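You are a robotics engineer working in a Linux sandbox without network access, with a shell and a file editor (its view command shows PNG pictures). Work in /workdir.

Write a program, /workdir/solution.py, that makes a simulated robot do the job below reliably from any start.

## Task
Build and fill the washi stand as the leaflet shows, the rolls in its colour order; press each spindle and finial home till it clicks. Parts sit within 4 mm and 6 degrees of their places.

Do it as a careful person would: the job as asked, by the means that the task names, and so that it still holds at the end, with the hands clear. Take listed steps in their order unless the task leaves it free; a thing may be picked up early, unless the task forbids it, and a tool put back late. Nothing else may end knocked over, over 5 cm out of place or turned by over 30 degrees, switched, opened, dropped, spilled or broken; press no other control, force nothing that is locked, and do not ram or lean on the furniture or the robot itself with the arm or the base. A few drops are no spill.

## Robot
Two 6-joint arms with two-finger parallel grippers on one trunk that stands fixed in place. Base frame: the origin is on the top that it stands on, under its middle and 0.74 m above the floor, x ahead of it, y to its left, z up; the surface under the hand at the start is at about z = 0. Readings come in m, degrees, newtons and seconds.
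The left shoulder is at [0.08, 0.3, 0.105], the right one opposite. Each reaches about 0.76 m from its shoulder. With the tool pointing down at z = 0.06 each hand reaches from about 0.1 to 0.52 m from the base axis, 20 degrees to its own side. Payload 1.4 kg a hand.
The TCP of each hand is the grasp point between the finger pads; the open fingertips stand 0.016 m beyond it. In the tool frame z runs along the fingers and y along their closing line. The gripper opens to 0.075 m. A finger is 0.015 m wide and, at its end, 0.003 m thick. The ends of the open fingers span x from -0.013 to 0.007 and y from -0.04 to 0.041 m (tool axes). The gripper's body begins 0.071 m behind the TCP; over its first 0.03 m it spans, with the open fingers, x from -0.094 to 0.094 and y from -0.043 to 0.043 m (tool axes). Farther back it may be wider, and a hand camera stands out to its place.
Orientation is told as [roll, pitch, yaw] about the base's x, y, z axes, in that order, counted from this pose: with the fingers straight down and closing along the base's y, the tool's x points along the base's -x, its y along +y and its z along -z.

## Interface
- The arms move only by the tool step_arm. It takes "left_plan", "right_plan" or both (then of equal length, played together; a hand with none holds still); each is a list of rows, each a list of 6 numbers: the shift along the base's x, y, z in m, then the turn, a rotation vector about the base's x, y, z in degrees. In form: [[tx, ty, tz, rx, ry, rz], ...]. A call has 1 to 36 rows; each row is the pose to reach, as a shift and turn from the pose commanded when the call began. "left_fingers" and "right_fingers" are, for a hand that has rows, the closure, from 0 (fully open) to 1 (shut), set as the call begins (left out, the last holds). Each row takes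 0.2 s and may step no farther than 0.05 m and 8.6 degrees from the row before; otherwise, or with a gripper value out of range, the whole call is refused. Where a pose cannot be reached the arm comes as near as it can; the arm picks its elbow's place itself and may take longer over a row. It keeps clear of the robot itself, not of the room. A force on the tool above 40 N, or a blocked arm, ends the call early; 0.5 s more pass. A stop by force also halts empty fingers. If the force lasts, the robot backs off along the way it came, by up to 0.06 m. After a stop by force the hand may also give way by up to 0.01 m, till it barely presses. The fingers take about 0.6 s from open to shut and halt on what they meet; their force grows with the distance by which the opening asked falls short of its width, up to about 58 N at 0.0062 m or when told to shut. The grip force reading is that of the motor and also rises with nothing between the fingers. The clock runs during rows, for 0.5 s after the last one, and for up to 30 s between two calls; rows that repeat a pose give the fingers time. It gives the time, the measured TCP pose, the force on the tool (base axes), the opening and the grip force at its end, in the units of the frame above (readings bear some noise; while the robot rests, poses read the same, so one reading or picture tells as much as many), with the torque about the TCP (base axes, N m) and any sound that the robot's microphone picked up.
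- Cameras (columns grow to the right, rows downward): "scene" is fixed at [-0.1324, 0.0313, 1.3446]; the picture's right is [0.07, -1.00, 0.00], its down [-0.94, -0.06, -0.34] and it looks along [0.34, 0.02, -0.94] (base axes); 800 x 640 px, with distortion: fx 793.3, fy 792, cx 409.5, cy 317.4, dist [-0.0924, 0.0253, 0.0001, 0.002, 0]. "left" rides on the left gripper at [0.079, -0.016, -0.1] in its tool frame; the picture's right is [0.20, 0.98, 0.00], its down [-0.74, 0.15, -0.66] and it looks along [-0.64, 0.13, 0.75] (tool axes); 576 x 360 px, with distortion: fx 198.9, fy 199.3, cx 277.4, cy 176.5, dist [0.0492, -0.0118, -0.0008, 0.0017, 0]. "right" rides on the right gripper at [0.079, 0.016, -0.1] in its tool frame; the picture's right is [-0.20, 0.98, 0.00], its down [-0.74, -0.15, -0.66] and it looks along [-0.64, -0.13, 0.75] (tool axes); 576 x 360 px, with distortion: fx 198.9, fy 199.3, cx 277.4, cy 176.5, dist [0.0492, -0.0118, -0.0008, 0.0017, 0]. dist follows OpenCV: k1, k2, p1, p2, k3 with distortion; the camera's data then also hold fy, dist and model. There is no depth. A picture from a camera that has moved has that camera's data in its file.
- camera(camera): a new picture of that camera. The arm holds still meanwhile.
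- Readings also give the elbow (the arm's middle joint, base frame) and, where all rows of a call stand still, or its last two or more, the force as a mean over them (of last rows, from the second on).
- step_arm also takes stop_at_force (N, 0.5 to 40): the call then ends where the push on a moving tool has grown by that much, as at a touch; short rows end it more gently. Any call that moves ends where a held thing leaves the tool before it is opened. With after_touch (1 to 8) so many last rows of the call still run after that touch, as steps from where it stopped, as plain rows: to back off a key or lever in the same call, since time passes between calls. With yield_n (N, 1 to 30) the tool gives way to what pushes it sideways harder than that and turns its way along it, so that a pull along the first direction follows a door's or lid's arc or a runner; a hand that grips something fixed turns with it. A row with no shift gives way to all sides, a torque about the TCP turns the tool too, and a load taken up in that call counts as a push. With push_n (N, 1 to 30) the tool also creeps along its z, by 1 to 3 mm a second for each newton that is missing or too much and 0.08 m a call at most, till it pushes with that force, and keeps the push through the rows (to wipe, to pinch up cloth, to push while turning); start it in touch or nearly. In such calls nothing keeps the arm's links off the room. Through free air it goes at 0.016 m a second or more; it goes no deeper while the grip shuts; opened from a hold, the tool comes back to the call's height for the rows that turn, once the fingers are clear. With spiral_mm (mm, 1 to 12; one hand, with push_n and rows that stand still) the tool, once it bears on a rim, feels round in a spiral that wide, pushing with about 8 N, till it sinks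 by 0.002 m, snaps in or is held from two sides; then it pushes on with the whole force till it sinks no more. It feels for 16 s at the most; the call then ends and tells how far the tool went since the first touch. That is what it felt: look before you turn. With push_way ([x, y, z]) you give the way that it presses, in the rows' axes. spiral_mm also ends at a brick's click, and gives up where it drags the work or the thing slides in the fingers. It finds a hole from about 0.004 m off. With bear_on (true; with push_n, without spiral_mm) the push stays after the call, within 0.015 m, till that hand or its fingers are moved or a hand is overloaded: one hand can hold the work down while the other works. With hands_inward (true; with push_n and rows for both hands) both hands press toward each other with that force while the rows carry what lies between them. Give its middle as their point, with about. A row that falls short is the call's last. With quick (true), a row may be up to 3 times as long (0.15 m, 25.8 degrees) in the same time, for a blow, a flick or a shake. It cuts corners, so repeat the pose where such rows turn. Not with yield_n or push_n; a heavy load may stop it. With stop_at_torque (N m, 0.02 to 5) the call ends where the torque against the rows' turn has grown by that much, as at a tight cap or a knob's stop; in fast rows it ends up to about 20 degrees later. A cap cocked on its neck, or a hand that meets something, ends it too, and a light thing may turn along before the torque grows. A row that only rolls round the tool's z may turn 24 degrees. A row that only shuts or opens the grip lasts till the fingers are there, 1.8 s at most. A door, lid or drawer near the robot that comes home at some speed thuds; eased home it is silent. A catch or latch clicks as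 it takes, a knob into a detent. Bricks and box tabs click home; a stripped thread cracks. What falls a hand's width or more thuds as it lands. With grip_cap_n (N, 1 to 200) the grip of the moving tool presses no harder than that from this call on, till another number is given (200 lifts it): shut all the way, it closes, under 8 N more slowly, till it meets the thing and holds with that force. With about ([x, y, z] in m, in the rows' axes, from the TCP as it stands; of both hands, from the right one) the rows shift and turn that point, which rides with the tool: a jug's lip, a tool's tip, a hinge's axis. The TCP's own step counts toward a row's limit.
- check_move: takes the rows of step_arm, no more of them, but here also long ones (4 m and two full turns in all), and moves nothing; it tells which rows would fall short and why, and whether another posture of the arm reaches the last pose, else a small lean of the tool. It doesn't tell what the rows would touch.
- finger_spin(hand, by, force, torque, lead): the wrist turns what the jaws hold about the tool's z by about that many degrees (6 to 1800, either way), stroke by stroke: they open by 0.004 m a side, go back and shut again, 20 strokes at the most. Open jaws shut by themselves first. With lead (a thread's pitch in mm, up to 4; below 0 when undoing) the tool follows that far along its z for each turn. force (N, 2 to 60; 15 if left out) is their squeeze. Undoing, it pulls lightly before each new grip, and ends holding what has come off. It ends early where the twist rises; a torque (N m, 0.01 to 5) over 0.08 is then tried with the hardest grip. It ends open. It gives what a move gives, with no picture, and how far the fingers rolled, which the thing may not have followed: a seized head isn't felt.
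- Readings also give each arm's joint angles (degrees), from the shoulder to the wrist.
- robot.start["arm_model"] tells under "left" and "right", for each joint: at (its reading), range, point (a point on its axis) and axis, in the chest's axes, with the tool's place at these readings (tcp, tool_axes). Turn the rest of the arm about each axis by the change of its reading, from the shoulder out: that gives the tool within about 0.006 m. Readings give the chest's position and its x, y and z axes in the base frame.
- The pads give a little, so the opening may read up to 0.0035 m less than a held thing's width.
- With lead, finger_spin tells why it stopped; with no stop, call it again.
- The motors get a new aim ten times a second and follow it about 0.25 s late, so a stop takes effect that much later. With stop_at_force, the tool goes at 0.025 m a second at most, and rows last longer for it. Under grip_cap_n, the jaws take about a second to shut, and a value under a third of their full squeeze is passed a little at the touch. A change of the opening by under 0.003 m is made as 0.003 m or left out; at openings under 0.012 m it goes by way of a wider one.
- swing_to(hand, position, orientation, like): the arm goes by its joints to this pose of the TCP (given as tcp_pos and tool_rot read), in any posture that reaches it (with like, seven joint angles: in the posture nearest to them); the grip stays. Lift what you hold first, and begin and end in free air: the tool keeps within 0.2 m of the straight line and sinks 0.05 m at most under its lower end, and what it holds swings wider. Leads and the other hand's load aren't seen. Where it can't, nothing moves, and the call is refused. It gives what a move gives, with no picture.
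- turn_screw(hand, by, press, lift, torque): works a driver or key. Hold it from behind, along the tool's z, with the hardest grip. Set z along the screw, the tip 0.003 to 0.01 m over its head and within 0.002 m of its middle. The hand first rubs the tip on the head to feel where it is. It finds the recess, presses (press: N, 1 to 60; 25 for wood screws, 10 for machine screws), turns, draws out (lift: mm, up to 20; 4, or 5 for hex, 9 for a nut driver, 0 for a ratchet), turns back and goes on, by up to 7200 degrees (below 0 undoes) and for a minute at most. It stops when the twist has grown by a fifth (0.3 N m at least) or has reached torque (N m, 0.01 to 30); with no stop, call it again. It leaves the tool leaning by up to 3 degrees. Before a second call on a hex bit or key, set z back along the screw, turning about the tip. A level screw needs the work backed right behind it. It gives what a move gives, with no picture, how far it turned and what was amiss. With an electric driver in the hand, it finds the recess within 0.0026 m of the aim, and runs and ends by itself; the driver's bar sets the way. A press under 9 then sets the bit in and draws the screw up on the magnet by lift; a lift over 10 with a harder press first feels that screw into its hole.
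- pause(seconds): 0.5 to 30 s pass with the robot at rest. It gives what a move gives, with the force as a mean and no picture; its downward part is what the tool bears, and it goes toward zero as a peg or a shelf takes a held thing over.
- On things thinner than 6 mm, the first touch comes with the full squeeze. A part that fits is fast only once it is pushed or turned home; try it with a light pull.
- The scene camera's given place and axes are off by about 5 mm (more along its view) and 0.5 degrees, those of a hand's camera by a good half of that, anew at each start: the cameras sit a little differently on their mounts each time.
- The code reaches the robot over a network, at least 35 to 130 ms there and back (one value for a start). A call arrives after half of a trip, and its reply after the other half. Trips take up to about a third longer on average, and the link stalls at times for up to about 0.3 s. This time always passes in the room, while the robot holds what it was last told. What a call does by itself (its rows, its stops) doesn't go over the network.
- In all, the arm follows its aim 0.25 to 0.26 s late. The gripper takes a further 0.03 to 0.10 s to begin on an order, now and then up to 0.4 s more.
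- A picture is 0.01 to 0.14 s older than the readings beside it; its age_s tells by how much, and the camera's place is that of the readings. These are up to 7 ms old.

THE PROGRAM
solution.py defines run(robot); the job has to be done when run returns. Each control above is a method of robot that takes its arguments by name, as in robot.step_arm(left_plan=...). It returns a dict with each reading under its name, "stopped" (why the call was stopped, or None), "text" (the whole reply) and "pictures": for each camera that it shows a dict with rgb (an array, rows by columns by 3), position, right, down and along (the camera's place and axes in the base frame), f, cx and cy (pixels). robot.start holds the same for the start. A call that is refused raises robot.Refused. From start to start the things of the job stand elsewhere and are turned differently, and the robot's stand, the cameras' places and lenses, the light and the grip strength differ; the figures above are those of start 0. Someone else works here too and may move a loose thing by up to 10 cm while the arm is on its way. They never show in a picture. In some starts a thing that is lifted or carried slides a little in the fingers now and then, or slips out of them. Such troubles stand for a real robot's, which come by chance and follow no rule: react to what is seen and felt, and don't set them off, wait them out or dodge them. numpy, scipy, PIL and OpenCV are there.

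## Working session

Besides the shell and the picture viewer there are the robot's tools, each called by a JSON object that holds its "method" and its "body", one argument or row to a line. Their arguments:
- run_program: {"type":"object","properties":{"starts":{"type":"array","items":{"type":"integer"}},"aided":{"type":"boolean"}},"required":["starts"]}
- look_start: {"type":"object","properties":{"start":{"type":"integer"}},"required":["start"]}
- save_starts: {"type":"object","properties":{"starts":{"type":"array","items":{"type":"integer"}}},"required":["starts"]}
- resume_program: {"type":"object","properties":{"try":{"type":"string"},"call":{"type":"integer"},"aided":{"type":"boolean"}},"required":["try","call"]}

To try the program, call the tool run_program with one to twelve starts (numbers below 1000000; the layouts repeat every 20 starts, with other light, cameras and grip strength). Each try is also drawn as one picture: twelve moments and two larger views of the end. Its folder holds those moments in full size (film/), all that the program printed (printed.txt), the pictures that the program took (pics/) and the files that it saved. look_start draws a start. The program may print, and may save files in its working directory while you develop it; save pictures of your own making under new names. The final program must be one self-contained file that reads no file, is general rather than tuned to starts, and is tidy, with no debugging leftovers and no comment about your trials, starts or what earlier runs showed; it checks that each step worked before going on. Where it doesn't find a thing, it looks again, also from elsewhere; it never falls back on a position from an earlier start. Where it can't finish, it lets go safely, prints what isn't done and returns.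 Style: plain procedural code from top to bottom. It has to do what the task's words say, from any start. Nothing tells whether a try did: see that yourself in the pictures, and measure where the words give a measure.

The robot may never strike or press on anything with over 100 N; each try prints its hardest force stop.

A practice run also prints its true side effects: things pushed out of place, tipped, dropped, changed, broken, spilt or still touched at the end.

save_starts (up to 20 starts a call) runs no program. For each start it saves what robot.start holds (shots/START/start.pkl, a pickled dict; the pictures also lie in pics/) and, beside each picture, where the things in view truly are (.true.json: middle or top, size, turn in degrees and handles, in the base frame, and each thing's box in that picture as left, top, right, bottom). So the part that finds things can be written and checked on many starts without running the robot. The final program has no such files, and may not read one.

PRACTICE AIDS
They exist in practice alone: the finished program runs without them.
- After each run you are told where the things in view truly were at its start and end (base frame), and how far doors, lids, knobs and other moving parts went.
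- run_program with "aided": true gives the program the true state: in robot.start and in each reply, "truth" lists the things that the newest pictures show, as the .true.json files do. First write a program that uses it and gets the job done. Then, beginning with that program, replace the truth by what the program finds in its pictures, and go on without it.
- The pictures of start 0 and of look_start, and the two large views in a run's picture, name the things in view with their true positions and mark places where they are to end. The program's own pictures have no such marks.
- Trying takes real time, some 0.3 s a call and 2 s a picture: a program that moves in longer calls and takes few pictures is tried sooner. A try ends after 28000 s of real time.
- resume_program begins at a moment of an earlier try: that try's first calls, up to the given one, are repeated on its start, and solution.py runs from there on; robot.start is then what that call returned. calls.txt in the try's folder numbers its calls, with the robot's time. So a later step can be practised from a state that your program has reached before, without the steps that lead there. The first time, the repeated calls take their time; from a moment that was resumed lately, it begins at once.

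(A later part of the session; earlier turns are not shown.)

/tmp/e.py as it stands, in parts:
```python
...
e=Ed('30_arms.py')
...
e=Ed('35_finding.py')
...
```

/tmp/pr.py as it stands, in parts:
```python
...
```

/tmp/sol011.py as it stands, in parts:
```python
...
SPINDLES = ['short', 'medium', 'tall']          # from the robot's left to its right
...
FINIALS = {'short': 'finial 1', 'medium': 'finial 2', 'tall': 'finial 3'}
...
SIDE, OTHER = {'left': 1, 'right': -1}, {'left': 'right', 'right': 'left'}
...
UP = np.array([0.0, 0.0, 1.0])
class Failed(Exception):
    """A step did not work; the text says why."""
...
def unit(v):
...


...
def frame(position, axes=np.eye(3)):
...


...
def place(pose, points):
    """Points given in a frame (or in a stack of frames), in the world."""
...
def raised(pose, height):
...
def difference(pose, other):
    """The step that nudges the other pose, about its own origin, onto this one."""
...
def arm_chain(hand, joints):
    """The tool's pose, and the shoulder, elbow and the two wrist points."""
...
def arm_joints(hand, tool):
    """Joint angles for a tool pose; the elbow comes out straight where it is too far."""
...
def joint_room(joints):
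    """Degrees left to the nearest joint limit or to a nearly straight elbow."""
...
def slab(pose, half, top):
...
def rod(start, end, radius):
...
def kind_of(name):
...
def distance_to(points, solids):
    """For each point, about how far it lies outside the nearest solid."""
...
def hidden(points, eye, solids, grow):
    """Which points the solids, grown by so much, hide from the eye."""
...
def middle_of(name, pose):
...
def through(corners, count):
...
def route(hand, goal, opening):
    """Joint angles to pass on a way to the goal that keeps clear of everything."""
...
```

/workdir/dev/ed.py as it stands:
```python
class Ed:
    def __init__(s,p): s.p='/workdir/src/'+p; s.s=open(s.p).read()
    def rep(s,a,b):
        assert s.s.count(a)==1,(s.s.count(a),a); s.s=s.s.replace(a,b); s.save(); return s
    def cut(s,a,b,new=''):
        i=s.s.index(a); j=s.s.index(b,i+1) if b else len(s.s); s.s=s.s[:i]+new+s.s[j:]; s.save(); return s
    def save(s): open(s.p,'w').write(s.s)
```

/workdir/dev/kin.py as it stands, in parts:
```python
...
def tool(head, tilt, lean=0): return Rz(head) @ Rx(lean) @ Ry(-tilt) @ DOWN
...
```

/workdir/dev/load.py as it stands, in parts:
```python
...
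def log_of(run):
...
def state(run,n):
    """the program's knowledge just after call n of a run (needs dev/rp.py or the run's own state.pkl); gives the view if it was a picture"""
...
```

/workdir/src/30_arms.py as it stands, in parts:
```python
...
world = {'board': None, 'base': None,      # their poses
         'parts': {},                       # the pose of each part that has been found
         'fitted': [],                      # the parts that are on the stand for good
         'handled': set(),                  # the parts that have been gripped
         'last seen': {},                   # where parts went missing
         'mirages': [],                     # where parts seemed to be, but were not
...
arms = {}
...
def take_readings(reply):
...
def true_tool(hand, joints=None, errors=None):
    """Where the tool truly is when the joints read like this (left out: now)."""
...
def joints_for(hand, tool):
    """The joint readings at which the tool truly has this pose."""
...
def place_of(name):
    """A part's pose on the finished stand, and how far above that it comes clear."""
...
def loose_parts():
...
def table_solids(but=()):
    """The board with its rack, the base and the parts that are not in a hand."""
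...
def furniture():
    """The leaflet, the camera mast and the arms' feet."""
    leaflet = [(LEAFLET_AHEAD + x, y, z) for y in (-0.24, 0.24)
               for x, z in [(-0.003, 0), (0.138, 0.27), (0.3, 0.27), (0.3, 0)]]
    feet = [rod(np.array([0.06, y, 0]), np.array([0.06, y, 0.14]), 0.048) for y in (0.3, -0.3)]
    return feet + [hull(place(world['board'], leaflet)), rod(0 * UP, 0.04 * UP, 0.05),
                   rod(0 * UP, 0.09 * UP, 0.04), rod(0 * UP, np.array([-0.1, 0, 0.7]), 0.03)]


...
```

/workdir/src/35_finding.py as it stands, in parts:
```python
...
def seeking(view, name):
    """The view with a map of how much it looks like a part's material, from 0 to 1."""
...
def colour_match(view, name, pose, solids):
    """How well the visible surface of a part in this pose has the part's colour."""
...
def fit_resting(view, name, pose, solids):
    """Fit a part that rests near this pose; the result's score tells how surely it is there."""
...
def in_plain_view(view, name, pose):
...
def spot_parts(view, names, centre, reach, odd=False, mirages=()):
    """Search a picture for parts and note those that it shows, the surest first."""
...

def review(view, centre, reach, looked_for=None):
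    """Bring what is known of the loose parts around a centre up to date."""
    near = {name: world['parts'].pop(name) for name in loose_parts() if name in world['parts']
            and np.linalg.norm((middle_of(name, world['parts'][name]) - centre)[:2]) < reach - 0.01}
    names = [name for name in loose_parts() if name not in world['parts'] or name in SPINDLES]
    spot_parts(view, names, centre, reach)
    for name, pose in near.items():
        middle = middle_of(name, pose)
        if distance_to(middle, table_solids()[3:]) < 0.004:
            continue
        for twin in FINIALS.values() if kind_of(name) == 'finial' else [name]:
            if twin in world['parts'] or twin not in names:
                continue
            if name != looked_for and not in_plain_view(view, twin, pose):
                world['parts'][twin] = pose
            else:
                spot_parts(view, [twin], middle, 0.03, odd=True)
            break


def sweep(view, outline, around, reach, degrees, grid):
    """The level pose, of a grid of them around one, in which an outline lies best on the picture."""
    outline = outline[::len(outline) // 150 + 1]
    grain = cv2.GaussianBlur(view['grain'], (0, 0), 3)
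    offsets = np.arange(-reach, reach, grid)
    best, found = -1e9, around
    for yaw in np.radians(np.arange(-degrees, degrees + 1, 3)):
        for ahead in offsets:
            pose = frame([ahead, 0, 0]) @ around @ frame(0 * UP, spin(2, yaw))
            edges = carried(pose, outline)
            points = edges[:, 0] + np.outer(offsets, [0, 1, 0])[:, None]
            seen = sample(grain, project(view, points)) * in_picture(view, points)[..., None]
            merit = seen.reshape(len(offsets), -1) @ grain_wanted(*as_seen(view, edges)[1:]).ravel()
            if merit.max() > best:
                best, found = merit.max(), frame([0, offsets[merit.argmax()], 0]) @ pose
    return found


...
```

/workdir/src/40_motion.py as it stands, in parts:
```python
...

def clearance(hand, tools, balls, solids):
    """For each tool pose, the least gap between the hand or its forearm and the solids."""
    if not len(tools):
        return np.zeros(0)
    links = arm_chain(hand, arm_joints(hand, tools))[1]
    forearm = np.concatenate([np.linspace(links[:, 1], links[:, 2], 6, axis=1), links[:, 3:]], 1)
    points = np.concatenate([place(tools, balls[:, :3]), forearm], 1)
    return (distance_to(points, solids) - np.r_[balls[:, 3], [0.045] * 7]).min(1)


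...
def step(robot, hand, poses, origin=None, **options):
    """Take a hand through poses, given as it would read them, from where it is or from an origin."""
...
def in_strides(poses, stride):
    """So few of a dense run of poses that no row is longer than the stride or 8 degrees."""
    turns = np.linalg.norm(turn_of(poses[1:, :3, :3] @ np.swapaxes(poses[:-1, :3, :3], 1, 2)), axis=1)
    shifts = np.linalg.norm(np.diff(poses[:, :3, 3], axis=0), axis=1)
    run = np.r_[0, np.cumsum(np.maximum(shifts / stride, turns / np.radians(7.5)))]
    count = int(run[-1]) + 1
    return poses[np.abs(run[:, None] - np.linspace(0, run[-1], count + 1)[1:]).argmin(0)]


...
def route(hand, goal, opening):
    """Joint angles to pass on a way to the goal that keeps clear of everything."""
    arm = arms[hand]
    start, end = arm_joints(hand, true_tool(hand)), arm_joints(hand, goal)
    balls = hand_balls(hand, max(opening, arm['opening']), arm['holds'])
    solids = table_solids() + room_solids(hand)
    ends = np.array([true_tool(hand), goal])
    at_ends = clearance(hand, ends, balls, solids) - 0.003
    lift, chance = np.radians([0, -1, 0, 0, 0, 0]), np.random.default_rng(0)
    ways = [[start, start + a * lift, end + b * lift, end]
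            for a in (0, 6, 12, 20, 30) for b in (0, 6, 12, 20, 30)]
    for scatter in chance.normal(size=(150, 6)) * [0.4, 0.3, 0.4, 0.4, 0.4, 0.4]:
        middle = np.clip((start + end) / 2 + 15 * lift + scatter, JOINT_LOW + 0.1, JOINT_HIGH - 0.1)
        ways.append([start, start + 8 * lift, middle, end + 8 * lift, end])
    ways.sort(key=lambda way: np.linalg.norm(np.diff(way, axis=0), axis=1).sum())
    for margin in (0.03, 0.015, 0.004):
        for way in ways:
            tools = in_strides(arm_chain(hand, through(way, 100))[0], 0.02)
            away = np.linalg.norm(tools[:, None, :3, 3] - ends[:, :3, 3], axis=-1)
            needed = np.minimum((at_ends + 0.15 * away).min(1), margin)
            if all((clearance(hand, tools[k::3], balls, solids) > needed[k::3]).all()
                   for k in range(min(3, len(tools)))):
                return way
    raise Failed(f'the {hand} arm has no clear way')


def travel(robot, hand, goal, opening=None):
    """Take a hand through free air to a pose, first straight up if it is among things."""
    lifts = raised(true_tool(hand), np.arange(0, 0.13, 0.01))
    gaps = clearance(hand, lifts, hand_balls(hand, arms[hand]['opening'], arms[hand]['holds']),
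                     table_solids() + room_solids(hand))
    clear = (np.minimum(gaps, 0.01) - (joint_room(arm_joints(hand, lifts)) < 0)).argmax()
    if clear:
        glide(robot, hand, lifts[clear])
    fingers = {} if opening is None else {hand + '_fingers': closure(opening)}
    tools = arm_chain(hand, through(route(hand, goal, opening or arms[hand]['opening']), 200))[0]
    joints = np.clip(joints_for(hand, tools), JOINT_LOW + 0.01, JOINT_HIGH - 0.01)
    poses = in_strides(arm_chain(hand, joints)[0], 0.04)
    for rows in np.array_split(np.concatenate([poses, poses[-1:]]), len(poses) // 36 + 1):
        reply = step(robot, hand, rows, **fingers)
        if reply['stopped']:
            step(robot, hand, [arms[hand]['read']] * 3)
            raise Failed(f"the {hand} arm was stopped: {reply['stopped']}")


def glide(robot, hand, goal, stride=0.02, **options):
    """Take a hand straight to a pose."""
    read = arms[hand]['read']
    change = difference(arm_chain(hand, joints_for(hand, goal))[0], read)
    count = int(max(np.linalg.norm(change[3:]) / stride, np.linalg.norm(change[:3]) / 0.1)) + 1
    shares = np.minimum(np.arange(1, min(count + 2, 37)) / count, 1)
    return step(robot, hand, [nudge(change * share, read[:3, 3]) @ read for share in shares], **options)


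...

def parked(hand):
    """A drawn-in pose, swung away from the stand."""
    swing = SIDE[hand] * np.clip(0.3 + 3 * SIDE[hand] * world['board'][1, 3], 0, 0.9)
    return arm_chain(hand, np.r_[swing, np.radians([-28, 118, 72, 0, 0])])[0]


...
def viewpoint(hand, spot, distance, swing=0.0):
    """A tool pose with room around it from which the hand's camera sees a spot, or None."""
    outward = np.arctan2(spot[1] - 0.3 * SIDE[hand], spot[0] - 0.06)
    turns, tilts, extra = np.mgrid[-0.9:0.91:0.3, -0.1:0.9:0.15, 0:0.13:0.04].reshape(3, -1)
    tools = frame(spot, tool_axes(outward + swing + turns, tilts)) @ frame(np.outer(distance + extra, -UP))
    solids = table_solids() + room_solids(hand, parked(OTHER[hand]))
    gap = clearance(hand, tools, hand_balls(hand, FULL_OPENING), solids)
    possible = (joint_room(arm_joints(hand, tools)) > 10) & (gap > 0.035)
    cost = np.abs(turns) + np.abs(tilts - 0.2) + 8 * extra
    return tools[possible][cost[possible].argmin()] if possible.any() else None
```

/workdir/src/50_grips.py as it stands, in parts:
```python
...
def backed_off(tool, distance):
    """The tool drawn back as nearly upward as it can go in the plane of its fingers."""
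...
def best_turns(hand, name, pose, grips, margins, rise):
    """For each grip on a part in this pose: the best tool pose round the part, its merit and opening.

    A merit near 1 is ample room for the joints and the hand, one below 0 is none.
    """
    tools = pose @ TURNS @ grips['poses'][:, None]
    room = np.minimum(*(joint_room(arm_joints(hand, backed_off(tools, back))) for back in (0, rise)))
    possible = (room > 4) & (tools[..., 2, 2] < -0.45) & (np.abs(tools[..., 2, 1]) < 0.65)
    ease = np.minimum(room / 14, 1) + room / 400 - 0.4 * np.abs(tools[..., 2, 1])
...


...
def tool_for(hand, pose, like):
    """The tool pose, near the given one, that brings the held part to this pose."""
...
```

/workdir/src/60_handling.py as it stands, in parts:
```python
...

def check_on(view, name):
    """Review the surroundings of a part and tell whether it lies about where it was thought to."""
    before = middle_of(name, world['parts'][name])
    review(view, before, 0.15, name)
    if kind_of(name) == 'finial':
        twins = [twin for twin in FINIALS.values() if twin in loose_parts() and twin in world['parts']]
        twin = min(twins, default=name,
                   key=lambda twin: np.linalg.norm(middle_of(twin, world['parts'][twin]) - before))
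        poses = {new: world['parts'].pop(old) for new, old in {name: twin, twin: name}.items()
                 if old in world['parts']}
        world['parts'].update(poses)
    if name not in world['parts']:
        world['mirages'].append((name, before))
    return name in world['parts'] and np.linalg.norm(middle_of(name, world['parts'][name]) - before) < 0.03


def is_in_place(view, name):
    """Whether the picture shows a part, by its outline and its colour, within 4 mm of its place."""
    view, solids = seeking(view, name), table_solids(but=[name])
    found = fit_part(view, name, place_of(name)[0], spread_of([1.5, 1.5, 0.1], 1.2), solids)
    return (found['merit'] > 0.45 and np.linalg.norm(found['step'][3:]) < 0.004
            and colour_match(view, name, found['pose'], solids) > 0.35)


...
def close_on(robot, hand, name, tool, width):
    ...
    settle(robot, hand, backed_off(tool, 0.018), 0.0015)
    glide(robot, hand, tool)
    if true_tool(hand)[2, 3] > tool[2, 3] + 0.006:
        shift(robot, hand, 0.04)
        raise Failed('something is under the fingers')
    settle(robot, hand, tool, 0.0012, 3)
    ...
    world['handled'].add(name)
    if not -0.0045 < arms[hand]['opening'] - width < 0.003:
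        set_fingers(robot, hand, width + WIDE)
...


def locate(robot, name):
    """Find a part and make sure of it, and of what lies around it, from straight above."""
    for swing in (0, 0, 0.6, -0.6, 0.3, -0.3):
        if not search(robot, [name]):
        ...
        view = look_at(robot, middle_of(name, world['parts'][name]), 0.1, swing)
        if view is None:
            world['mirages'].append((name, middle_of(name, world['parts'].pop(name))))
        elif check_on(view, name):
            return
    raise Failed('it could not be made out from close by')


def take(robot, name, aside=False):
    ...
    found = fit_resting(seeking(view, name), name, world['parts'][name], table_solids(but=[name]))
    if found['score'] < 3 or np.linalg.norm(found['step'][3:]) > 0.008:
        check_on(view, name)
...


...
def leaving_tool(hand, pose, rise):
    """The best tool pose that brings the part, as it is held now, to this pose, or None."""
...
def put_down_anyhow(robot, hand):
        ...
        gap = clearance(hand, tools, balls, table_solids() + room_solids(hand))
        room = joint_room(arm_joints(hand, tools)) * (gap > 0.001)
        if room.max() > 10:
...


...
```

View /tmp/c.png

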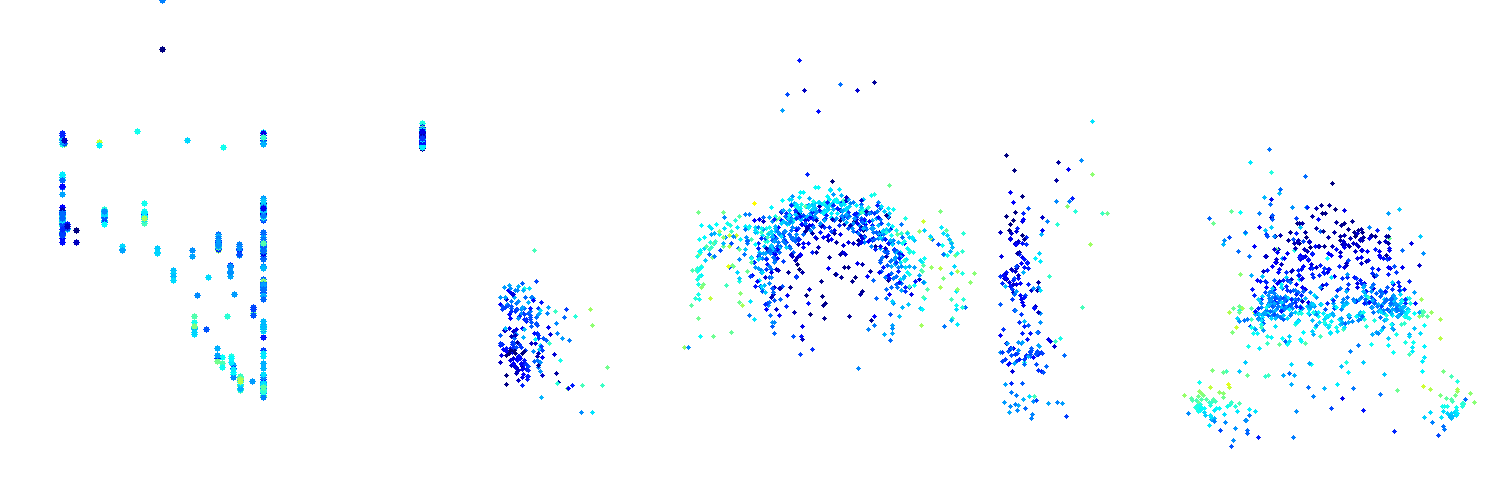

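```bash
cd /workdir; export OMP_NUM_THREADS=1 OPENBLAS_NUM_THREADS=1; cat > /tmp/b.py <<'E'
__name__='x'; exec(open('/tmp/pr.py').read())
from scipy.optimize import least_squares
E=[e for e in edge if 'body' in e[2]]
def prep(items):
    T=np.array([e[1] for e in items]); s=np.array([SIDE[e[0]] for e in items])
    L=np.array([arm_chain(e[0],arm_joints(e[0],e[1]))[1] for e in items]); return T,s,L
De,Df=prep(E),prep(free)
def seg(P,a,b):
    a=np.broadcast_to(a,(len(P),3))[:,None]; b=np.broadcast_to(b,(len(P),3))[:,None]
    t=np.clip(((P-a)*(b-a)).sum(-1)/((b-a)**2).sum(-1),0,1); return np.linalg.norm(P-a-t[...,None]*(b-a),axis=-1)
def dist(x,D,K,parts=False):
    T,s,L=D; B=x[:4*K].reshape(K,4); cam=x[4*K:4*K+4]; q=x[4*K+4:]
    B=np.vstack([B,B*[1,-1,1,1]])
    loc=np.concatenate([np.broadcast_to(B[:,:3],(len(T),2*K,3)),(cam[:3]*np.column_stack([1+0*s,s,1+0*s]))[:,None]],1); r=np.r_[B[:,3],cam[3]]
    P=np.einsum('nij,nkj->nki',T[:,:3,:3],loc)+T[:,None,:3,3]; Q=P.copy(); Q[...,1]=abs(Q[...,1])
    u=unit(L[:,1]-L[:,0])
    d=np.stack([seg(Q,[q[0],0.3-q[1],q[2]],[q[0],0.3+q[1],q[2]])-q[3],
       seg(Q,[q[4],0.3,0],[q[4],0.3,q[5]])-q[6],
       seg(P,L[:,0]+q[7]*u,L[:,1])-0.04,
       seg(P,[q[8],0,0],[q[8],0,q[9]])-q[10],
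       seg(P,[q[11],0,0],[q[12],0,0.7])-q[13]],-1)-r[:,None]
    return d if parts else d.min((1,2))
rng=np.random.default_rng(0)
for K in (3,4,5):
  best=None
  for it in range(8):
    B=np.array([(0,0.035,0,0.025),(-0.02,0.03,-0.06,0.05),(-0.07,0.02,-0.08,0.04),(-0.044,0,-0.14,0.04),(-0.02,0.04,-0.03,0.03)])[:K]
    x0=np.r_[B.ravel(),0.08,-0.016,-0.1,0.02,0.06,0.07,0.01,0.04,0.06,0.12,0.05,0.02,0,0.08,0.04,0,-0.1,0.025]
    x0=x0+rng.normal(size=len(x0))*0.008*(it>0)
    r=least_squares(lambda x:np.r_[dist(x,De,K)*1000,np.minimum(dist(x,Df,K),0)*1000,(x-x0)*50],x0,loss='soft_l1',f_scale=3,max_nfev=60)
    if best is None or r.cost<best.cost: best=r
  x=best.x; e=dist(x,De,K)*1000
  print(K,round(best.cost),'res',np.percentile(e,[0,1,5,25,50,75,95,99,100]).round(1),'free<0',(dist(x,Df,K)<0).sum()); print((x[:4*K+4]*1000).round().reshape(-1,4).astype(int).tolist(),(x[4*K+4:]*1000).round().astype(int).tolist())
  d=dist(x,De,K,True); print(np.bincount(d.min(1).argmin(1)),np.bincount(d.min(2).argmin(1)))
  np.save(f'/tmp/x{K}.npy',x)
E
time python3 /tmp/b.py
```

```text
3 6670 res [-14.8  -9.6  -7.   -2.5   0.4   2.8   7.4  21.3  59.5] free<0 79
[[-4, 36, -1, 23], [-7, 47, -61, 28], [-71, 39, -68, 38], [82, -19, -119, 25]] [66, 79, 37, 30, 64, 136, 34, 0, 4, 33, 43, 45, -255, 15]
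[235  48 546  46 153] [162 113  93 135 105  72 348]
4 6038 res [-14.4  -9.3  -6.8  -2.5   0.4   2.7   6.9  13.   36.7] free<0 79
[[-3, 37, 0, 22], [-7, 47, -59, 28], [-72, 40, -67, 36], [-69, 0, -232, 49], [82, -19, -119, 24]] [65, 79, 36, 31, 65, 136, 34, -1, 3, 32, 44, 44, -257, 16]
[227  46 550  43 162] [158 112  91  11 123 112  67   6 348]
5 5694 res [-14.5  -9.3  -6.7  -2.3   0.4   2.7   6.3  11.9  37.8] free<0 74
[[-1, 38, 8, 17], [-4, 52, -63, 24], [-72, 40, -67, 36], [-68, 5, -235, 46], [-11, 35, -26, 29], [82, -19, -120, 25]] [66, 80, 34, 30, 65, 137, 33, 0, 3, 25, 47, 44, -250, 14]
[225  46 553  42 162] [112  88  89  10  72  94  87  67   7  55 347]
real	5m30.333s
user	5m30.140s
sys	0m0.056s
```

```bash
cd /workdir; export OMP_NUM_THREADS=1 OPENBLAS_NUM_THREADS=1; cat dev/play.py; grep -n -B6 -A3 "farther" runs/011_start7/trace.txt | cut -c1-200; sed -n '366,372p' runs/011_start7/calls.txt | cut -c1-200
```

```text
"""replay a recorded run through the current code: returns recorded replies whatever is asked"""
class Done(Exception): pass
class Play:
    replays=True
    class Refused(Exception): pass
    def __init__(s,run,stop=10**9): s.L=log_of(run); s.start=s.L[0][2]; s.n=0; s.stop=stop; s.truth=s.start.get('truth'); s.last=s.start
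    def __getattr__(s,name):
        def call(**kw):
            if s.n+1>=min(len(s.L),s.stop+1): raise Done('end')
            s.n+=1; n,k,r=s.L[s.n]
            if n!=name: raise Done(f'diverged at {s.n}: {name} vs {n}')
            s.last=r
            if r.get('truth'): s.truth=r['truth']
            return r
        return call
216-[357]  plan teal 0.93 left at [405.6 152.9  14.5] ax [-0.01, 0.0, 1.0] lean -30 w43 o59 
217-[359]    look l 553/0.83 0.5d 5.0mm stand 259/0.88 
218-[359]    refit 77 m0.98 c0.99 [ 0.5 -0.6  0.2]
219-[365]   gripped teal 0.0422 off [ 0.2 -0.9  1.3]
220-[367]    look l 561/0.87 0.5d 4.5mm stand 256/0.86 
221-[367]    hold 125 m0.90/0.90 s0.95 shift 3.2
222:[368] !! teal: row 1 steps farther than a row can; nothing moved
223-[370]    look l 458/0.99 0.5d 4.7mm stand 276/0.97 
224-[370]    hold 127 m0.93/0.93 s0.98 shift 0.1
225-[377]    look r 668/0.88 0.3d 1.1mm stand 335/0.79 
--
248-[410]  plan blue 0.93 left at [218.5 220.   14.5] ax [-0.01, 0.0, 1.0] lean -30 w43 o59 
249-[412]    look l 179/1.00 0.6d 3.2mm stand 38/0.98 
250-[412]    refit 60 m0.98 c0.75 [-0.1 -0.5  0.3]
251-[416]   gripped blue 0.0424 off [-0.  -0.2 -0.6]
252-[418]    look l 194/1.00 0.6d 3.1mm stand 46/0.99 
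253-[418]    hold 126 m0.90/0.90 s0.96 shift 0.9
254:[418] !! blue: row 9 steps farther than a row can; nothing moved
255-[421]    look l 533/0.81 0.4d 2.1mm stand 162/0.79 
256-[421]    hold 127 m0.93/0.93 s0.98 shift 0.1
257-[428]    look l 612/0.86 0.4d 0.8mm stand 348/0.78 
366 581.4 s step_arm
367 581.5 s camera
368 586.4 s step_arm
369 591.8 s step_arm
370 591.9 s camera
371 593.3 s step_arm
372 594.3 s step_arm
```

```bash
cd /workdir; export OMP_NUM_THREADS=1 OPENBLAS_NUM_THREADS=1; cat > /tmp/a.py <<'E'
exec(open('dev/load.py').read())
state('011_start7',367)
h='left'; seat,rise=place_of('teal'); tool=leaving_tool(h,seat,rise+0.015); tool=tool_for(h,raised(seat,rise+0.015),tool)
way=route(h,tool,arms[h]['opening']); print(np.degrees(way))
tools=arm_chain(h,through(way,200))[0]
J=joints_for(h,tools); dj=np.degrees(np.abs(np.diff(J,axis=0))).max(1); print(dj.max(),dj.argmax()); k=dj.argmax(); print(np.degrees(J[k-2:k+3])); print(np.degrees(through(way,200)[k]))
L=log_of('011_start7'); print(L[368][1]); print(L[368][2]['text'])
E
python3 /tmp/a.py | cut -c1-600
```

```text
[[ -3.36  18.29 102.85  56.74 -30.34 -93.69]
 [ -3.36  12.29 102.85  56.74 -30.34 -93.69]
 [-81.32  18.55  77.29  73.02  29.65 100.32]
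 [-81.32  24.55  77.29  73.02  29.65 100.32]]
0.9711768812516509 325
[[-51.42  14.84  88.97  64.87   6.53  30.04]
 [-51.82  14.87  88.84  64.95   6.82  31.01]
 [-52.22  14.91  88.71  65.03   7.12  31.98]
 [-52.62  14.94  88.58  65.11   7.42  32.96]
 [-53.01  14.97  88.45  65.19   7.71  33.93]]
[-52.33  16.23  86.79  66.97   7.34  28.17]
{'left_plan': [[-0.0007902033423290988, -0.0017064854863594603, 0.034216303779659146, 0.0171957272361721, -6.476811614950659, -1.19586283694719], [-0.007221944611934983, -0.009751237715351968, 0.032367667289443014, 1.6702744131567813, -9.098742920612274, -7.206733822443059], [-0.013716122459846602, -0.017169284109227023, 0.03047614131872564, 3.2540994546209996, -11.669267252455345, -13.27578076923051], [-0.021493845456345917, -0.025255711707306144, 0.028192355820818943, 5.065306822948684, -14.68688318699233, -20.63082574058734], [-0.0278839668492451, -0.03133633518604448, 0.026314325203822195,
t: 586.4
left_tcp_pos: [0.3137, 0.0737, 0.1103]
left_tool_rot: [1.3, -10.5, -52.5]
left_wrist_force: [-2.9, 2.9, -1.6]
left_ft_torque: [-0.01, -0.01, 0.02]
left_width: 0.0422
left_grasp_force: 15.3
left_joint angles: [42.8, 14.5, 0.0, 90.7, 64.2, 89.6, -9.6]
left_elbow: [0.1231, 0.242, 0.3608]
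right_tcp_pos: [0.2309, -0.3492, 0.1626]
right_tool_rot: [-0.1, -20.6, -18.5]
right_wrist_force: [0.5, 0.9, 1.0]
right_ft_torque: [-0.03, -0.02, 0.01]
right_width: 0.0526
right_grasp_force: 0.0
right_joint angles: [-15.8, -29.2, 0.0, 117.4, 71.2, 91.1, 2.6]
right_elbow: [-0.045, -0.2698, 0.3351]
left joints allow a turn about the tool's z of: [110.0, -130.0]
chest position: [-0.0, -0.0001, 0.1051]
chest axes: [[1.0, 0.0, 0.0], [0.0, 1.0, 0.0], [0.0, 0.0, 1.0]]
```

```bash
cd /workdir; grep -h "in place" runs/01[01]*/trace.txt | sed -E 's/.*in place ([a-z]+)( [0-9])? (True|False) ([0-9]+) m([0-9.-]+).*c([0-9.]+)/\1 \3 \4 \5 \6/' | sort | awk '{k=$1; a[k]=a[k] " " ($2=="True"?"":"!") $4 "/" $5} END{for(k in a) print k, a[k]}' | sed 's/0\././g'; grep -h "gripped" runs/01[01]*/trace.txt | sed -E 's/.*gripped ([a-z]+)( [0-9])? ([0-9.]+).*/\1 \3/' | awk '{k=($1=="finial"||$1=="short"||$1=="medium"||$1=="tall")?$1:"roll"; a[k]=a[k] " " $2*10000} END{for(k in a) print k, a[k]}'
```

```text
orange  .86/.87 .85/.83 .87/.93 .78/.53 .89/.86 .82/.56 .86/.78
finial  !.37/.32 !.35/.32 !.55/.32 .81/.82 .85/.86 .75/.63 .79/.89 .87/.86 .88/.93 .85/.76 .89/.80 .57/.36 .84/.77 .86/.91 .88/.91 .89/.93 .96/.93 .97/.91 .97/.92 .97/.97 .98/.96 .76/.69 .78/.84 .83/.89 .83/.89 .91/.97 .87/.95 .91/.95 .94/.97
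tall  .74/.99 .83/.92 .81/.96 .77/.95 .86/.99 .76/.98 .76/.98 .78/.99 .85/.99 .82/.99 .79/.92 .84/.91 .85/.92 .80/.95
purple  .87/.62 .93/.67 .90/.68 .88/.61 .91/.65 .91/.61 .88/.60
red  .86/.61 .86/.61 .93/.77 .90/.87 .84/.73 .86/.68 .91/.96
yellow  .93/.77 .81/.85 .87/.79 .82/.83 .86/.65 .85/.78 .92/.97
white  .77/.92 .90/.93 .91/.92 .86/.88 .90/.58 .91/.68
pink  .78/.64 .72/.80 .80/.65 .82/.83 .81/.94 .80/.68 .89/.88
short  .68/.99 .73/.99 .77/.98 .79/.95 .74/.95 .79/.97 .77/.94 .69/.93 .72/.94 .75/.95 .71/.96 .69/.97 .79/.89 .80/.94
medium  .67/.94 .85/.98 .83/.97 .65/.94 .71/.98 .71/.98 .84/.96 .73/.99 .79/.97 .74/.98 .70/.99 .72/.98 .75/.97 .81/.88
black  .90/.64 .93/.44 .80/.81 .89/.86 .96/.71 .95/.68 .90/.56
teal  .88/.89 .76/.88 .85/.84 .85/.88 .83/.85 .90/.93 .84/.75
green  .92/.91 .93/.93 .92/.91 .87/.93 .93/.94 .91/.77 .93/.92
blue  .77/.81 .78/.75 .83/.80 .88/.77 .81/.81 .87/.80 .89/.75
roll  415 428 426 424 428 417 430 421 428 426 419 426 419 429 426 422 416 429 426 419 422 416 416 429 422 426 426 426 426 429 419 425 427 421 425 418 425 428 430 427 427 424 418 424 427 418 429 418 421 428 428 428 428 420 422 428 428 428 418 426 418 422 429 428 422 422 424 422 428 428 428
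finial  338 324 331 319 339 339 339 336 326 339 326 333 339 337 367 335 328 326 335 336 336 332 328 325 329 338 327 325
tall  241 241 246 243 246 240 245 243 246 240 244 242 245 243
short  238 241 241 240 240 83 240 240 241 241 241 241 243 243 240 238 240 86 241 241
medium  241 241 243 243 240 243 243 241 243 243 240 243 243 244 244 241 243
```

```bash
cd /workdir; export OMP_NUM_THREADS=1 OPENBLAS_NUM_THREADS=1; cat > /tmp/e.py <<'E'
exec(open('dev/ed.py').read())
e=Ed('40_motion.py')
e.rep('''def clearance(hand, tools, balls, solids):
    """For each tool pose, the least gap between the hand or its forearm and the solids."""
''','''def guard_gap(hand, tools):
    """For each tool pose, how much nearer to its own body the robot would let the hand come."""
    balls = np.array([(x, side * y, z, radius) for side in (1, -1) for x, y, z, radius
                      in [(-4, 36, -1, 23), (-7, 47, -61, 28), (-71, 39, -68, 38)]]
                     + [(82, -19 * SIDE[hand], -119, 25)]) / 1000
    points = place(tools, balls[:, :3])
    own = arm_chain(hand, arm_joints(hand, tools))[1][..., None, :, :]
    other = arm_chain(OTHER[hand], parked_joints(OTHER[hand]))[1]
    rods = [(links[..., 0, :], links[..., 1, :], 0.04) for links in (own, other)]
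    rods += [(0 * UP, 0.035 * UP, 0.046), (0 * UP, 0.11 * UP, 0.02)]
    for y in (0.3, -0.3):
        rods += [((0.066, y - 0.079, 0.037), (0.066, y + 0.079, 0.037), 0.03),
                 ((0.064, y, 0), (0.064, y, 0.136), 0.034)]
    gaps = []
    for start, end, radius in rods:
        way, out = np.subtract(end, start), points - start
        share = np.clip((out * way).sum(-1) / (way * way).sum(-1), 0, 1)
        gaps.append(np.linalg.norm(out - share[..., None] * way, axis=-1) - radius - balls[:, 3])
    return np.min(gaps, (0, -1))


def leeway(hand, tools):
    """Degrees left to the nearest joint limit, or less where the hand nears the robot's body."""
    return np.minimum(joint_room(arm_joints(hand, tools)), 4 + 600 * guard_gap(hand, tools))


def clearance(hand, tools, balls, solids):
    """For each tool pose, the least gap between the hand or its forearm and the solids."""
''')
e.rep('''def parked(hand):
    """A drawn-in pose, swung away from the stand."""
    swing = SIDE[hand] * np.clip(0.3 + 3 * SIDE[hand] * world['board'][1, 3], 0, 0.9)
    return arm_chain(hand, np.r_[swing, np.radians([-28, 118, 72, 0, 0])])[0]
''','''def parked_joints(hand):
    """A drawn-in posture, swung away from the stand."""
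    swing = SIDE[hand] * np.clip(0.3 + 3 * SIDE[hand] * world['board'][1, 3], 0, 0.9)
    return np.r_[swing, np.radians([-28, 118, 72, 0, 0])]


def parked(hand):
    return arm_chain(hand, parked_joints(hand))[0]
''')
E
python3 /tmp/e.py; cat > /tmp/b.py <<'E'
__name__='x'; exec(open('/tmp/pr.py').read())
state('010_start0',5)
for tag,sel in [('other',lambda e:'other' in e[2]),('mast',lambda e:'body' in e[2] and abs(e[1][1,3])<0.14),('foot',lambda e:'body' in e[2] and abs(e[1][1,3])>=0.14)]:
    g=np.array([guard_gap(e[0],e[1]) for e in edge if sel(e)])*1000; print(tag,len(g),np.percentile(g,[0,1,5,25,50,75,95,99,100]).round())
g=np.array([guard_gap(*e) for e in free])*1000; print('free',np.percentile(g,[0,1,5,25]).round())
print(guard_gap('left',parked('left')),guard_gap('left',np.array([parked('left')]*2)).shape)
for run,k,h in [('011_start1',435,'right'),('011_start13',390,'right'),('011_start13',428,'right'),('011_start13',517,'right'),('011_start13',547,'right'),('011_start19',372,'right'),('011_start7',278,'left'),('011_start7',401,'left')]:
    state(run,270); take_readings(log_of(run)[k][2]); print(run,k,(np.array([guard_gap(h,arms[h]['read']),guard_gap(h,true_tool(h))])*1000).round())
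E
python3 /tmp/b.py
```

```text
other 38 [-14. -14. -12.  -6.   1.   7.  26.  38.  44.]
mast 232 [-14. -12.  -9.  -3.   1.   8.  31.  61.  75.]
foot 796 [-12. -10.  -7.  -3.   0.   2.   6.  11.  51.]
free [-12.  -5.  -0.  12.]
0.036111614951598536 (2,)
011_start1 435 [ 1. -1.]
011_start13 390 [10. 10.]
011_start13 428 [-2. -0.]
011_start13 517 [-6. -2.]
011_start13 547 [-7. -4.]
011_start19 372 [ 1. 12.]
011_start7 278 [-2. -8.]
011_start7 401 [-0.  1.]
```

```bash
cd /workdir; export OMP_NUM_THREADS=1 OPENBLAS_NUM_THREADS=1; cat > /tmp/e.py <<'E'
exec(open('dev/ed.py').read())
e=Ed('40_motion.py')
e.rep('''    at_ends = clearance(hand, ends, balls, solids) - 0.003
''','''
    def gaps(tools):
        return np.minimum(clearance(hand, tools, balls, solids), guard_gap(hand, tools))

    at_ends = gaps(ends) - 0.003
''')
e.rep('''            if all((clearance(hand, tools[k::3], balls, solids) > needed[k::3]).all()
                   for k in range(min(3, len(tools)))):
''','''            if all((gaps(tools[k::3]) > needed[k::3]).all() for k in range(min(3, len(tools)))):
''')
e.rep('''(joint_room(arm_joints(hand, lifts)) < 0)''','''(leeway(hand, lifts) < 0)''')
e.rep('''    """So few of a dense run of poses that no row is longer than the stride or 8 degrees."""''','''    """So few of a dense run of poses that no row is much longer than the stride or 7 degrees."""''')
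e.rep('np.radians(7.5)','np.radians(7)')
e.rep('''arms[hand]['opening']), 200))[0]''','''arms[hand]['opening']), 400))[0]''')
e.cut('''    poses = in_strides(arm_chain(hand, joints)[0], 0.04)
''','''def glide(''','''    poses, origin = in_strides(arm_chain(hand, joints)[0], 0.04), arms[hand]['read']
    for rows in np.array_split(np.concatenate([poses, poses[-1:]]), len(poses) // 36 + 1):
        reply, origin = step(robot, hand, rows, origin, **fingers), rows[-1]
        if reply['stopped']:
            step(robot, hand, [arms[hand]['read']] * 3)
            raise Failed(f"the {hand} arm was stopped: {reply['stopped']}")
        if np.linalg.norm(difference(origin, arms[hand]['read'])[3:]) > 0.03:
            raise Failed(f'the {hand} arm did not get there')


''')
e.cut('''    possible = (joint_room(arm_joints(hand, tools)) > 10) & (gap > 0.035)
''',None,'''    possible = (leeway(hand, tools) > 10) & (gap > 0.035)
    neighbours = [solid for solid in table_solids()[3:] if distance_to(spot, [solid]) > 0.02]
    blocked = hidden((tools @ arms[hand]['mount'])[:, :3, 3], spot, neighbours, 0.015)
    cost = np.abs(turns) + np.abs(tilts - 0.2) + 8 * extra + blocked
    return tools[possible][cost[possible].argmin()] if possible.any() else None


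''')
e=Ed('50_grips.py')
e.rep('''    room = np.minimum(*(joint_room(arm_joints(hand, backed_off(tools, back))) for back in (0, rise)))
''','''    room = np.minimum(leeway(hand, tools), leeway(hand, backed_off(tools, rise)))
''')
e=Ed('30_arms.py')
e.rep('''    feet = [rod(np.array([0.06, y, 0]), np.array([0.06, y, 0.14]), 0.048) for y in (0.3, -0.3)]
''','''    feet = [solid for y in (0.3, -0.3) for solid in
            (rod(np.array([0.06, y, 0]), np.array([0.06, y, 0.14]), 0.048),
             slab(frame([0.06, y, 0]), (0.036, 0.1), 0.02))]
''')
e=Ed('35_finding.py')
e.cut('def review(','def sweep(','''def review(view, centre, reach):
    """Bring what is known of the loose parts around a centre up to date; give those that are unseen."""
    near = {name: world['parts'].pop(name) for name in loose_parts() if name in world['parts']
            and np.linalg.norm((middle_of(name, world['parts'][name]) - centre)[:2]) < reach - 0.01}
    names = [name for name in loose_parts() if name not in world['parts'] or name in SPINDLES]
    spot_parts(view, names, centre, reach)
    unseen = []
    for name, pose in near.items():
        middle = middle_of(name, pose)
        twins = [twin for twin in (FINIALS.values() if kind_of(name) == 'finial' else [name])
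                 if twin in names and twin not in world['parts']]
        if not twins or distance_to(middle, table_solids()[3:]) < 0.004:
            continue
        if not in_plain_view(view, twins[0], pose):
            world['parts'][twins[0]] = pose
            unseen.append(twins[0])
        elif not spot_parts(view, twins[:1], middle, 0.03, odd=True) and kind_of(name) == 'roll':
            shaded = fit_resting(seeking(view, name), name, pose, table_solids())
            if shaded['merit'] > 0.65 and shaded['colour'] > 0.05:
                world['parts'][name] = shaded['pose']
    return unseen


''')
e=Ed('60_handling.py')
e.cut('def check_on(','def is_in_place(','''def check_on(view, name):
    """Review the surroundings of a part and tell whether it is seen about where it was thought to be."""
    before = middle_of(name, world['parts'][name])
    unseen, twin = review(view, before, 0.15), name
    if kind_of(name) == 'finial':               # they are all alike, so the nearest one gets the name
        twins = [twin for twin in FINIALS.values() if twin in loose_parts() and twin in world['parts']]
        twin = min(twins, default=name,
                   key=lambda twin: np.linalg.norm(middle_of(twin, world['parts'][twin]) - before))
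        poses = {new: world['parts'].pop(old) for new, old in {name: twin, twin: name}.items()
                 if old in world['parts']}
        world['parts'].update(poses)
    if name not in world['parts']:
        world['mirages'].append((name, before))
        return False
    return twin not in unseen and np.linalg.norm(middle_of(name, world['parts'][name]) - before) < 0.03


''')
e.rep('''    return (found['merit'] > 0.45 and np.linalg.norm(found['step'][3:]) < 0.004
            and colour_match(view, name, found['pose'], solids) > 0.35)
''','''    colour = colour_match(view, name, found['pose'], solids)
    return (found['merit'] > 0.5 and colour > 0.25 and found['merit'] + colour > 1.12
            and np.linalg.norm(found['step'][3:]) < 0.004)
''')
e.rep("raise Failed('something is under the fingers')","raise Failed('the fingers do not get down round it')")
e.rep('''    glide(robot, hand, tool)
    if true_tool(hand)[2, 3] > tool[2, 3] + 0.006:
''','''    glide(robot, hand, tool)
    if true_tool(hand)[2, 3] > tool[2, 3] + 0.007:
''')
e.rep("arms[hand]['opening'] - width < 0.003","arms[hand]['opening'] - width < 0.002")
e.rep('''        if view is None:
            world['mirages'].append((name, middle_of(name, world['parts'].pop(name))))
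        elif check_on(view, name):
            return
''','''        if view and check_on(view, name):
            return
    if name in world['parts']:
        world['mirages'].append((name, middle_of(name, world['parts'].pop(name))))
''')
e.rep("for swing in (0, 0, 0.6, -0.6, 0.3, -0.3):","for swing in (0, 0.3, -0.6, 0.9, -1.2, 1.5):")
e.rep("if found['score'] < 3 or np.linalg","if (found['score'] < 3 and found['merit'] < 0.55) or np.linalg")
e.rep("room = joint_room(arm_joints(hand, tools)) * (gap > 0.001)","room = leeway(hand, tools) * (gap > 0.001)")
E
python3 /tmp/e.py; bash dev/build.sh; cat > /tmp/a.py <<'E'
exec(open('dev/load.py').read())
import re
print(open('runs/011_start16/trace.txt').read()[:2500])
E
python3 /tmp/a.py | cut -c1-160
```

```text
[0]    spot scene  13 missing ['short', 'green', 'black']
[3]    spot scene  ['green'] missing ['short', 'black']
[5]    look r 559/0.77 1.8d 11.7mm stand 166/0.94 
[7]    look r 647/0.75 0.3d 3.8mm stand 166/0.94 
[9]    look r 683/0.76 0.3d 2.3mm stand 166/0.94 
[11]    look r 128/0.88 0.7d 9.1mm stand 0/0.00 
[11]    spot right  [] missing ['short', 'black']
[14]    look l 576/0.79 3.1d 20.3mm stand 0/0.00 
[16]    look l 656/0.84 0.1d 2.8mm stand 0/0.00 
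[18]    look l 584/0.72 0.4d 2.2mm stand 0/0.00 
[20]    look l 396/0.71 1.0d 6.3mm stand 92/0.99 
[20]    spot left  [] missing ['short', 'black']
[22]    look l 175/0.81 0.8d 3.8mm stand 0/0.00 
[22]    spot left  [] missing ['short', 'black']
[24]    look l 406/0.81 0.6d 2.7mm stand 120/0.88 
[24]    spot left  ['black'] missing ['short']
[26]    look l 564/0.85 0.2d 0.9mm stand 197/0.92 
[26]    spot left  ['short'] missing []
[29]    look r 355/0.78 0.3d 6.7mm stand 0/0.00 
[29]    spot right  ['tall', 'medium', 'teal'] missing ['short']
[29]    spot right odd [] missing ['short']
[31]    spot scene  [] missing ['short']
[33]    look r 131/0.85 0.6d 3.7mm stand 0/0.00 
[33]    spot right  [] missing ['short']
[36]    look l 395/0.70 0.5d 2.0mm stand 84/0.97 
[36]    spot left  [] missing ['short']
[38]    look l 181/0.76 0.7d 3.4mm stand 0/0.00 
[38]    spot left  [] missing ['short']
[40]    look l 414/0.80 0.6d 2.7mm stand 122/0.88 
[40]    spot left  [] missing ['short']
[42]    look l 571/0.84 0.2d 0.8mm stand 202/0.92 
[42]    spot left  [] missing ['short']
[44]    look l 406/0.71 0.6d 3.5mm stand 0/0.00 
[44]    spot left  [] missing ['short']
[46]    look l 471/0.85 0.9d 6.4mm stand 207/0.89 
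[46]    spot left  [] missing ['short']
[49]    look r 611/0.83 0.8d 1.4mm stand 281/0.96 
[49]    spot right  [] missing ['short']
[51]    look r 504/0.72 0.9d 2.0mm stand 0/0.00 
[51]    spot right  [] missing ['short']
[53]    look r 149/0.95 0.7d 3.9mm stand 0/0.00 
[53]    spot right  [] missing ['short']
[55]    look r 87/1.00 0.5d 2.5mm stand 0/0.00 
[55]    spot right  [] missing ['short']
[57]    look r 126/0.97 0.3d 1.7mm stand 0/0.00 
[57]    spot right  [] missing ['short']
[60]    look l 169/0.95 0.5d 1.5mm stand 0/0.00 
[60]    spot left  [] missing ['short']
[62]    look l 79/0.90 0.5d 2.4mm stand 0/0.00 
[62]    spot left  [] missing ['short']
[64]    look l 412/0.86 0.7d 3.6mm stand 115/0.89 
[64]    spot left  [] missing ['short']
[66]    look l 595/0.78 0.2d 1.7mm stand 240/0.91 
[6
```

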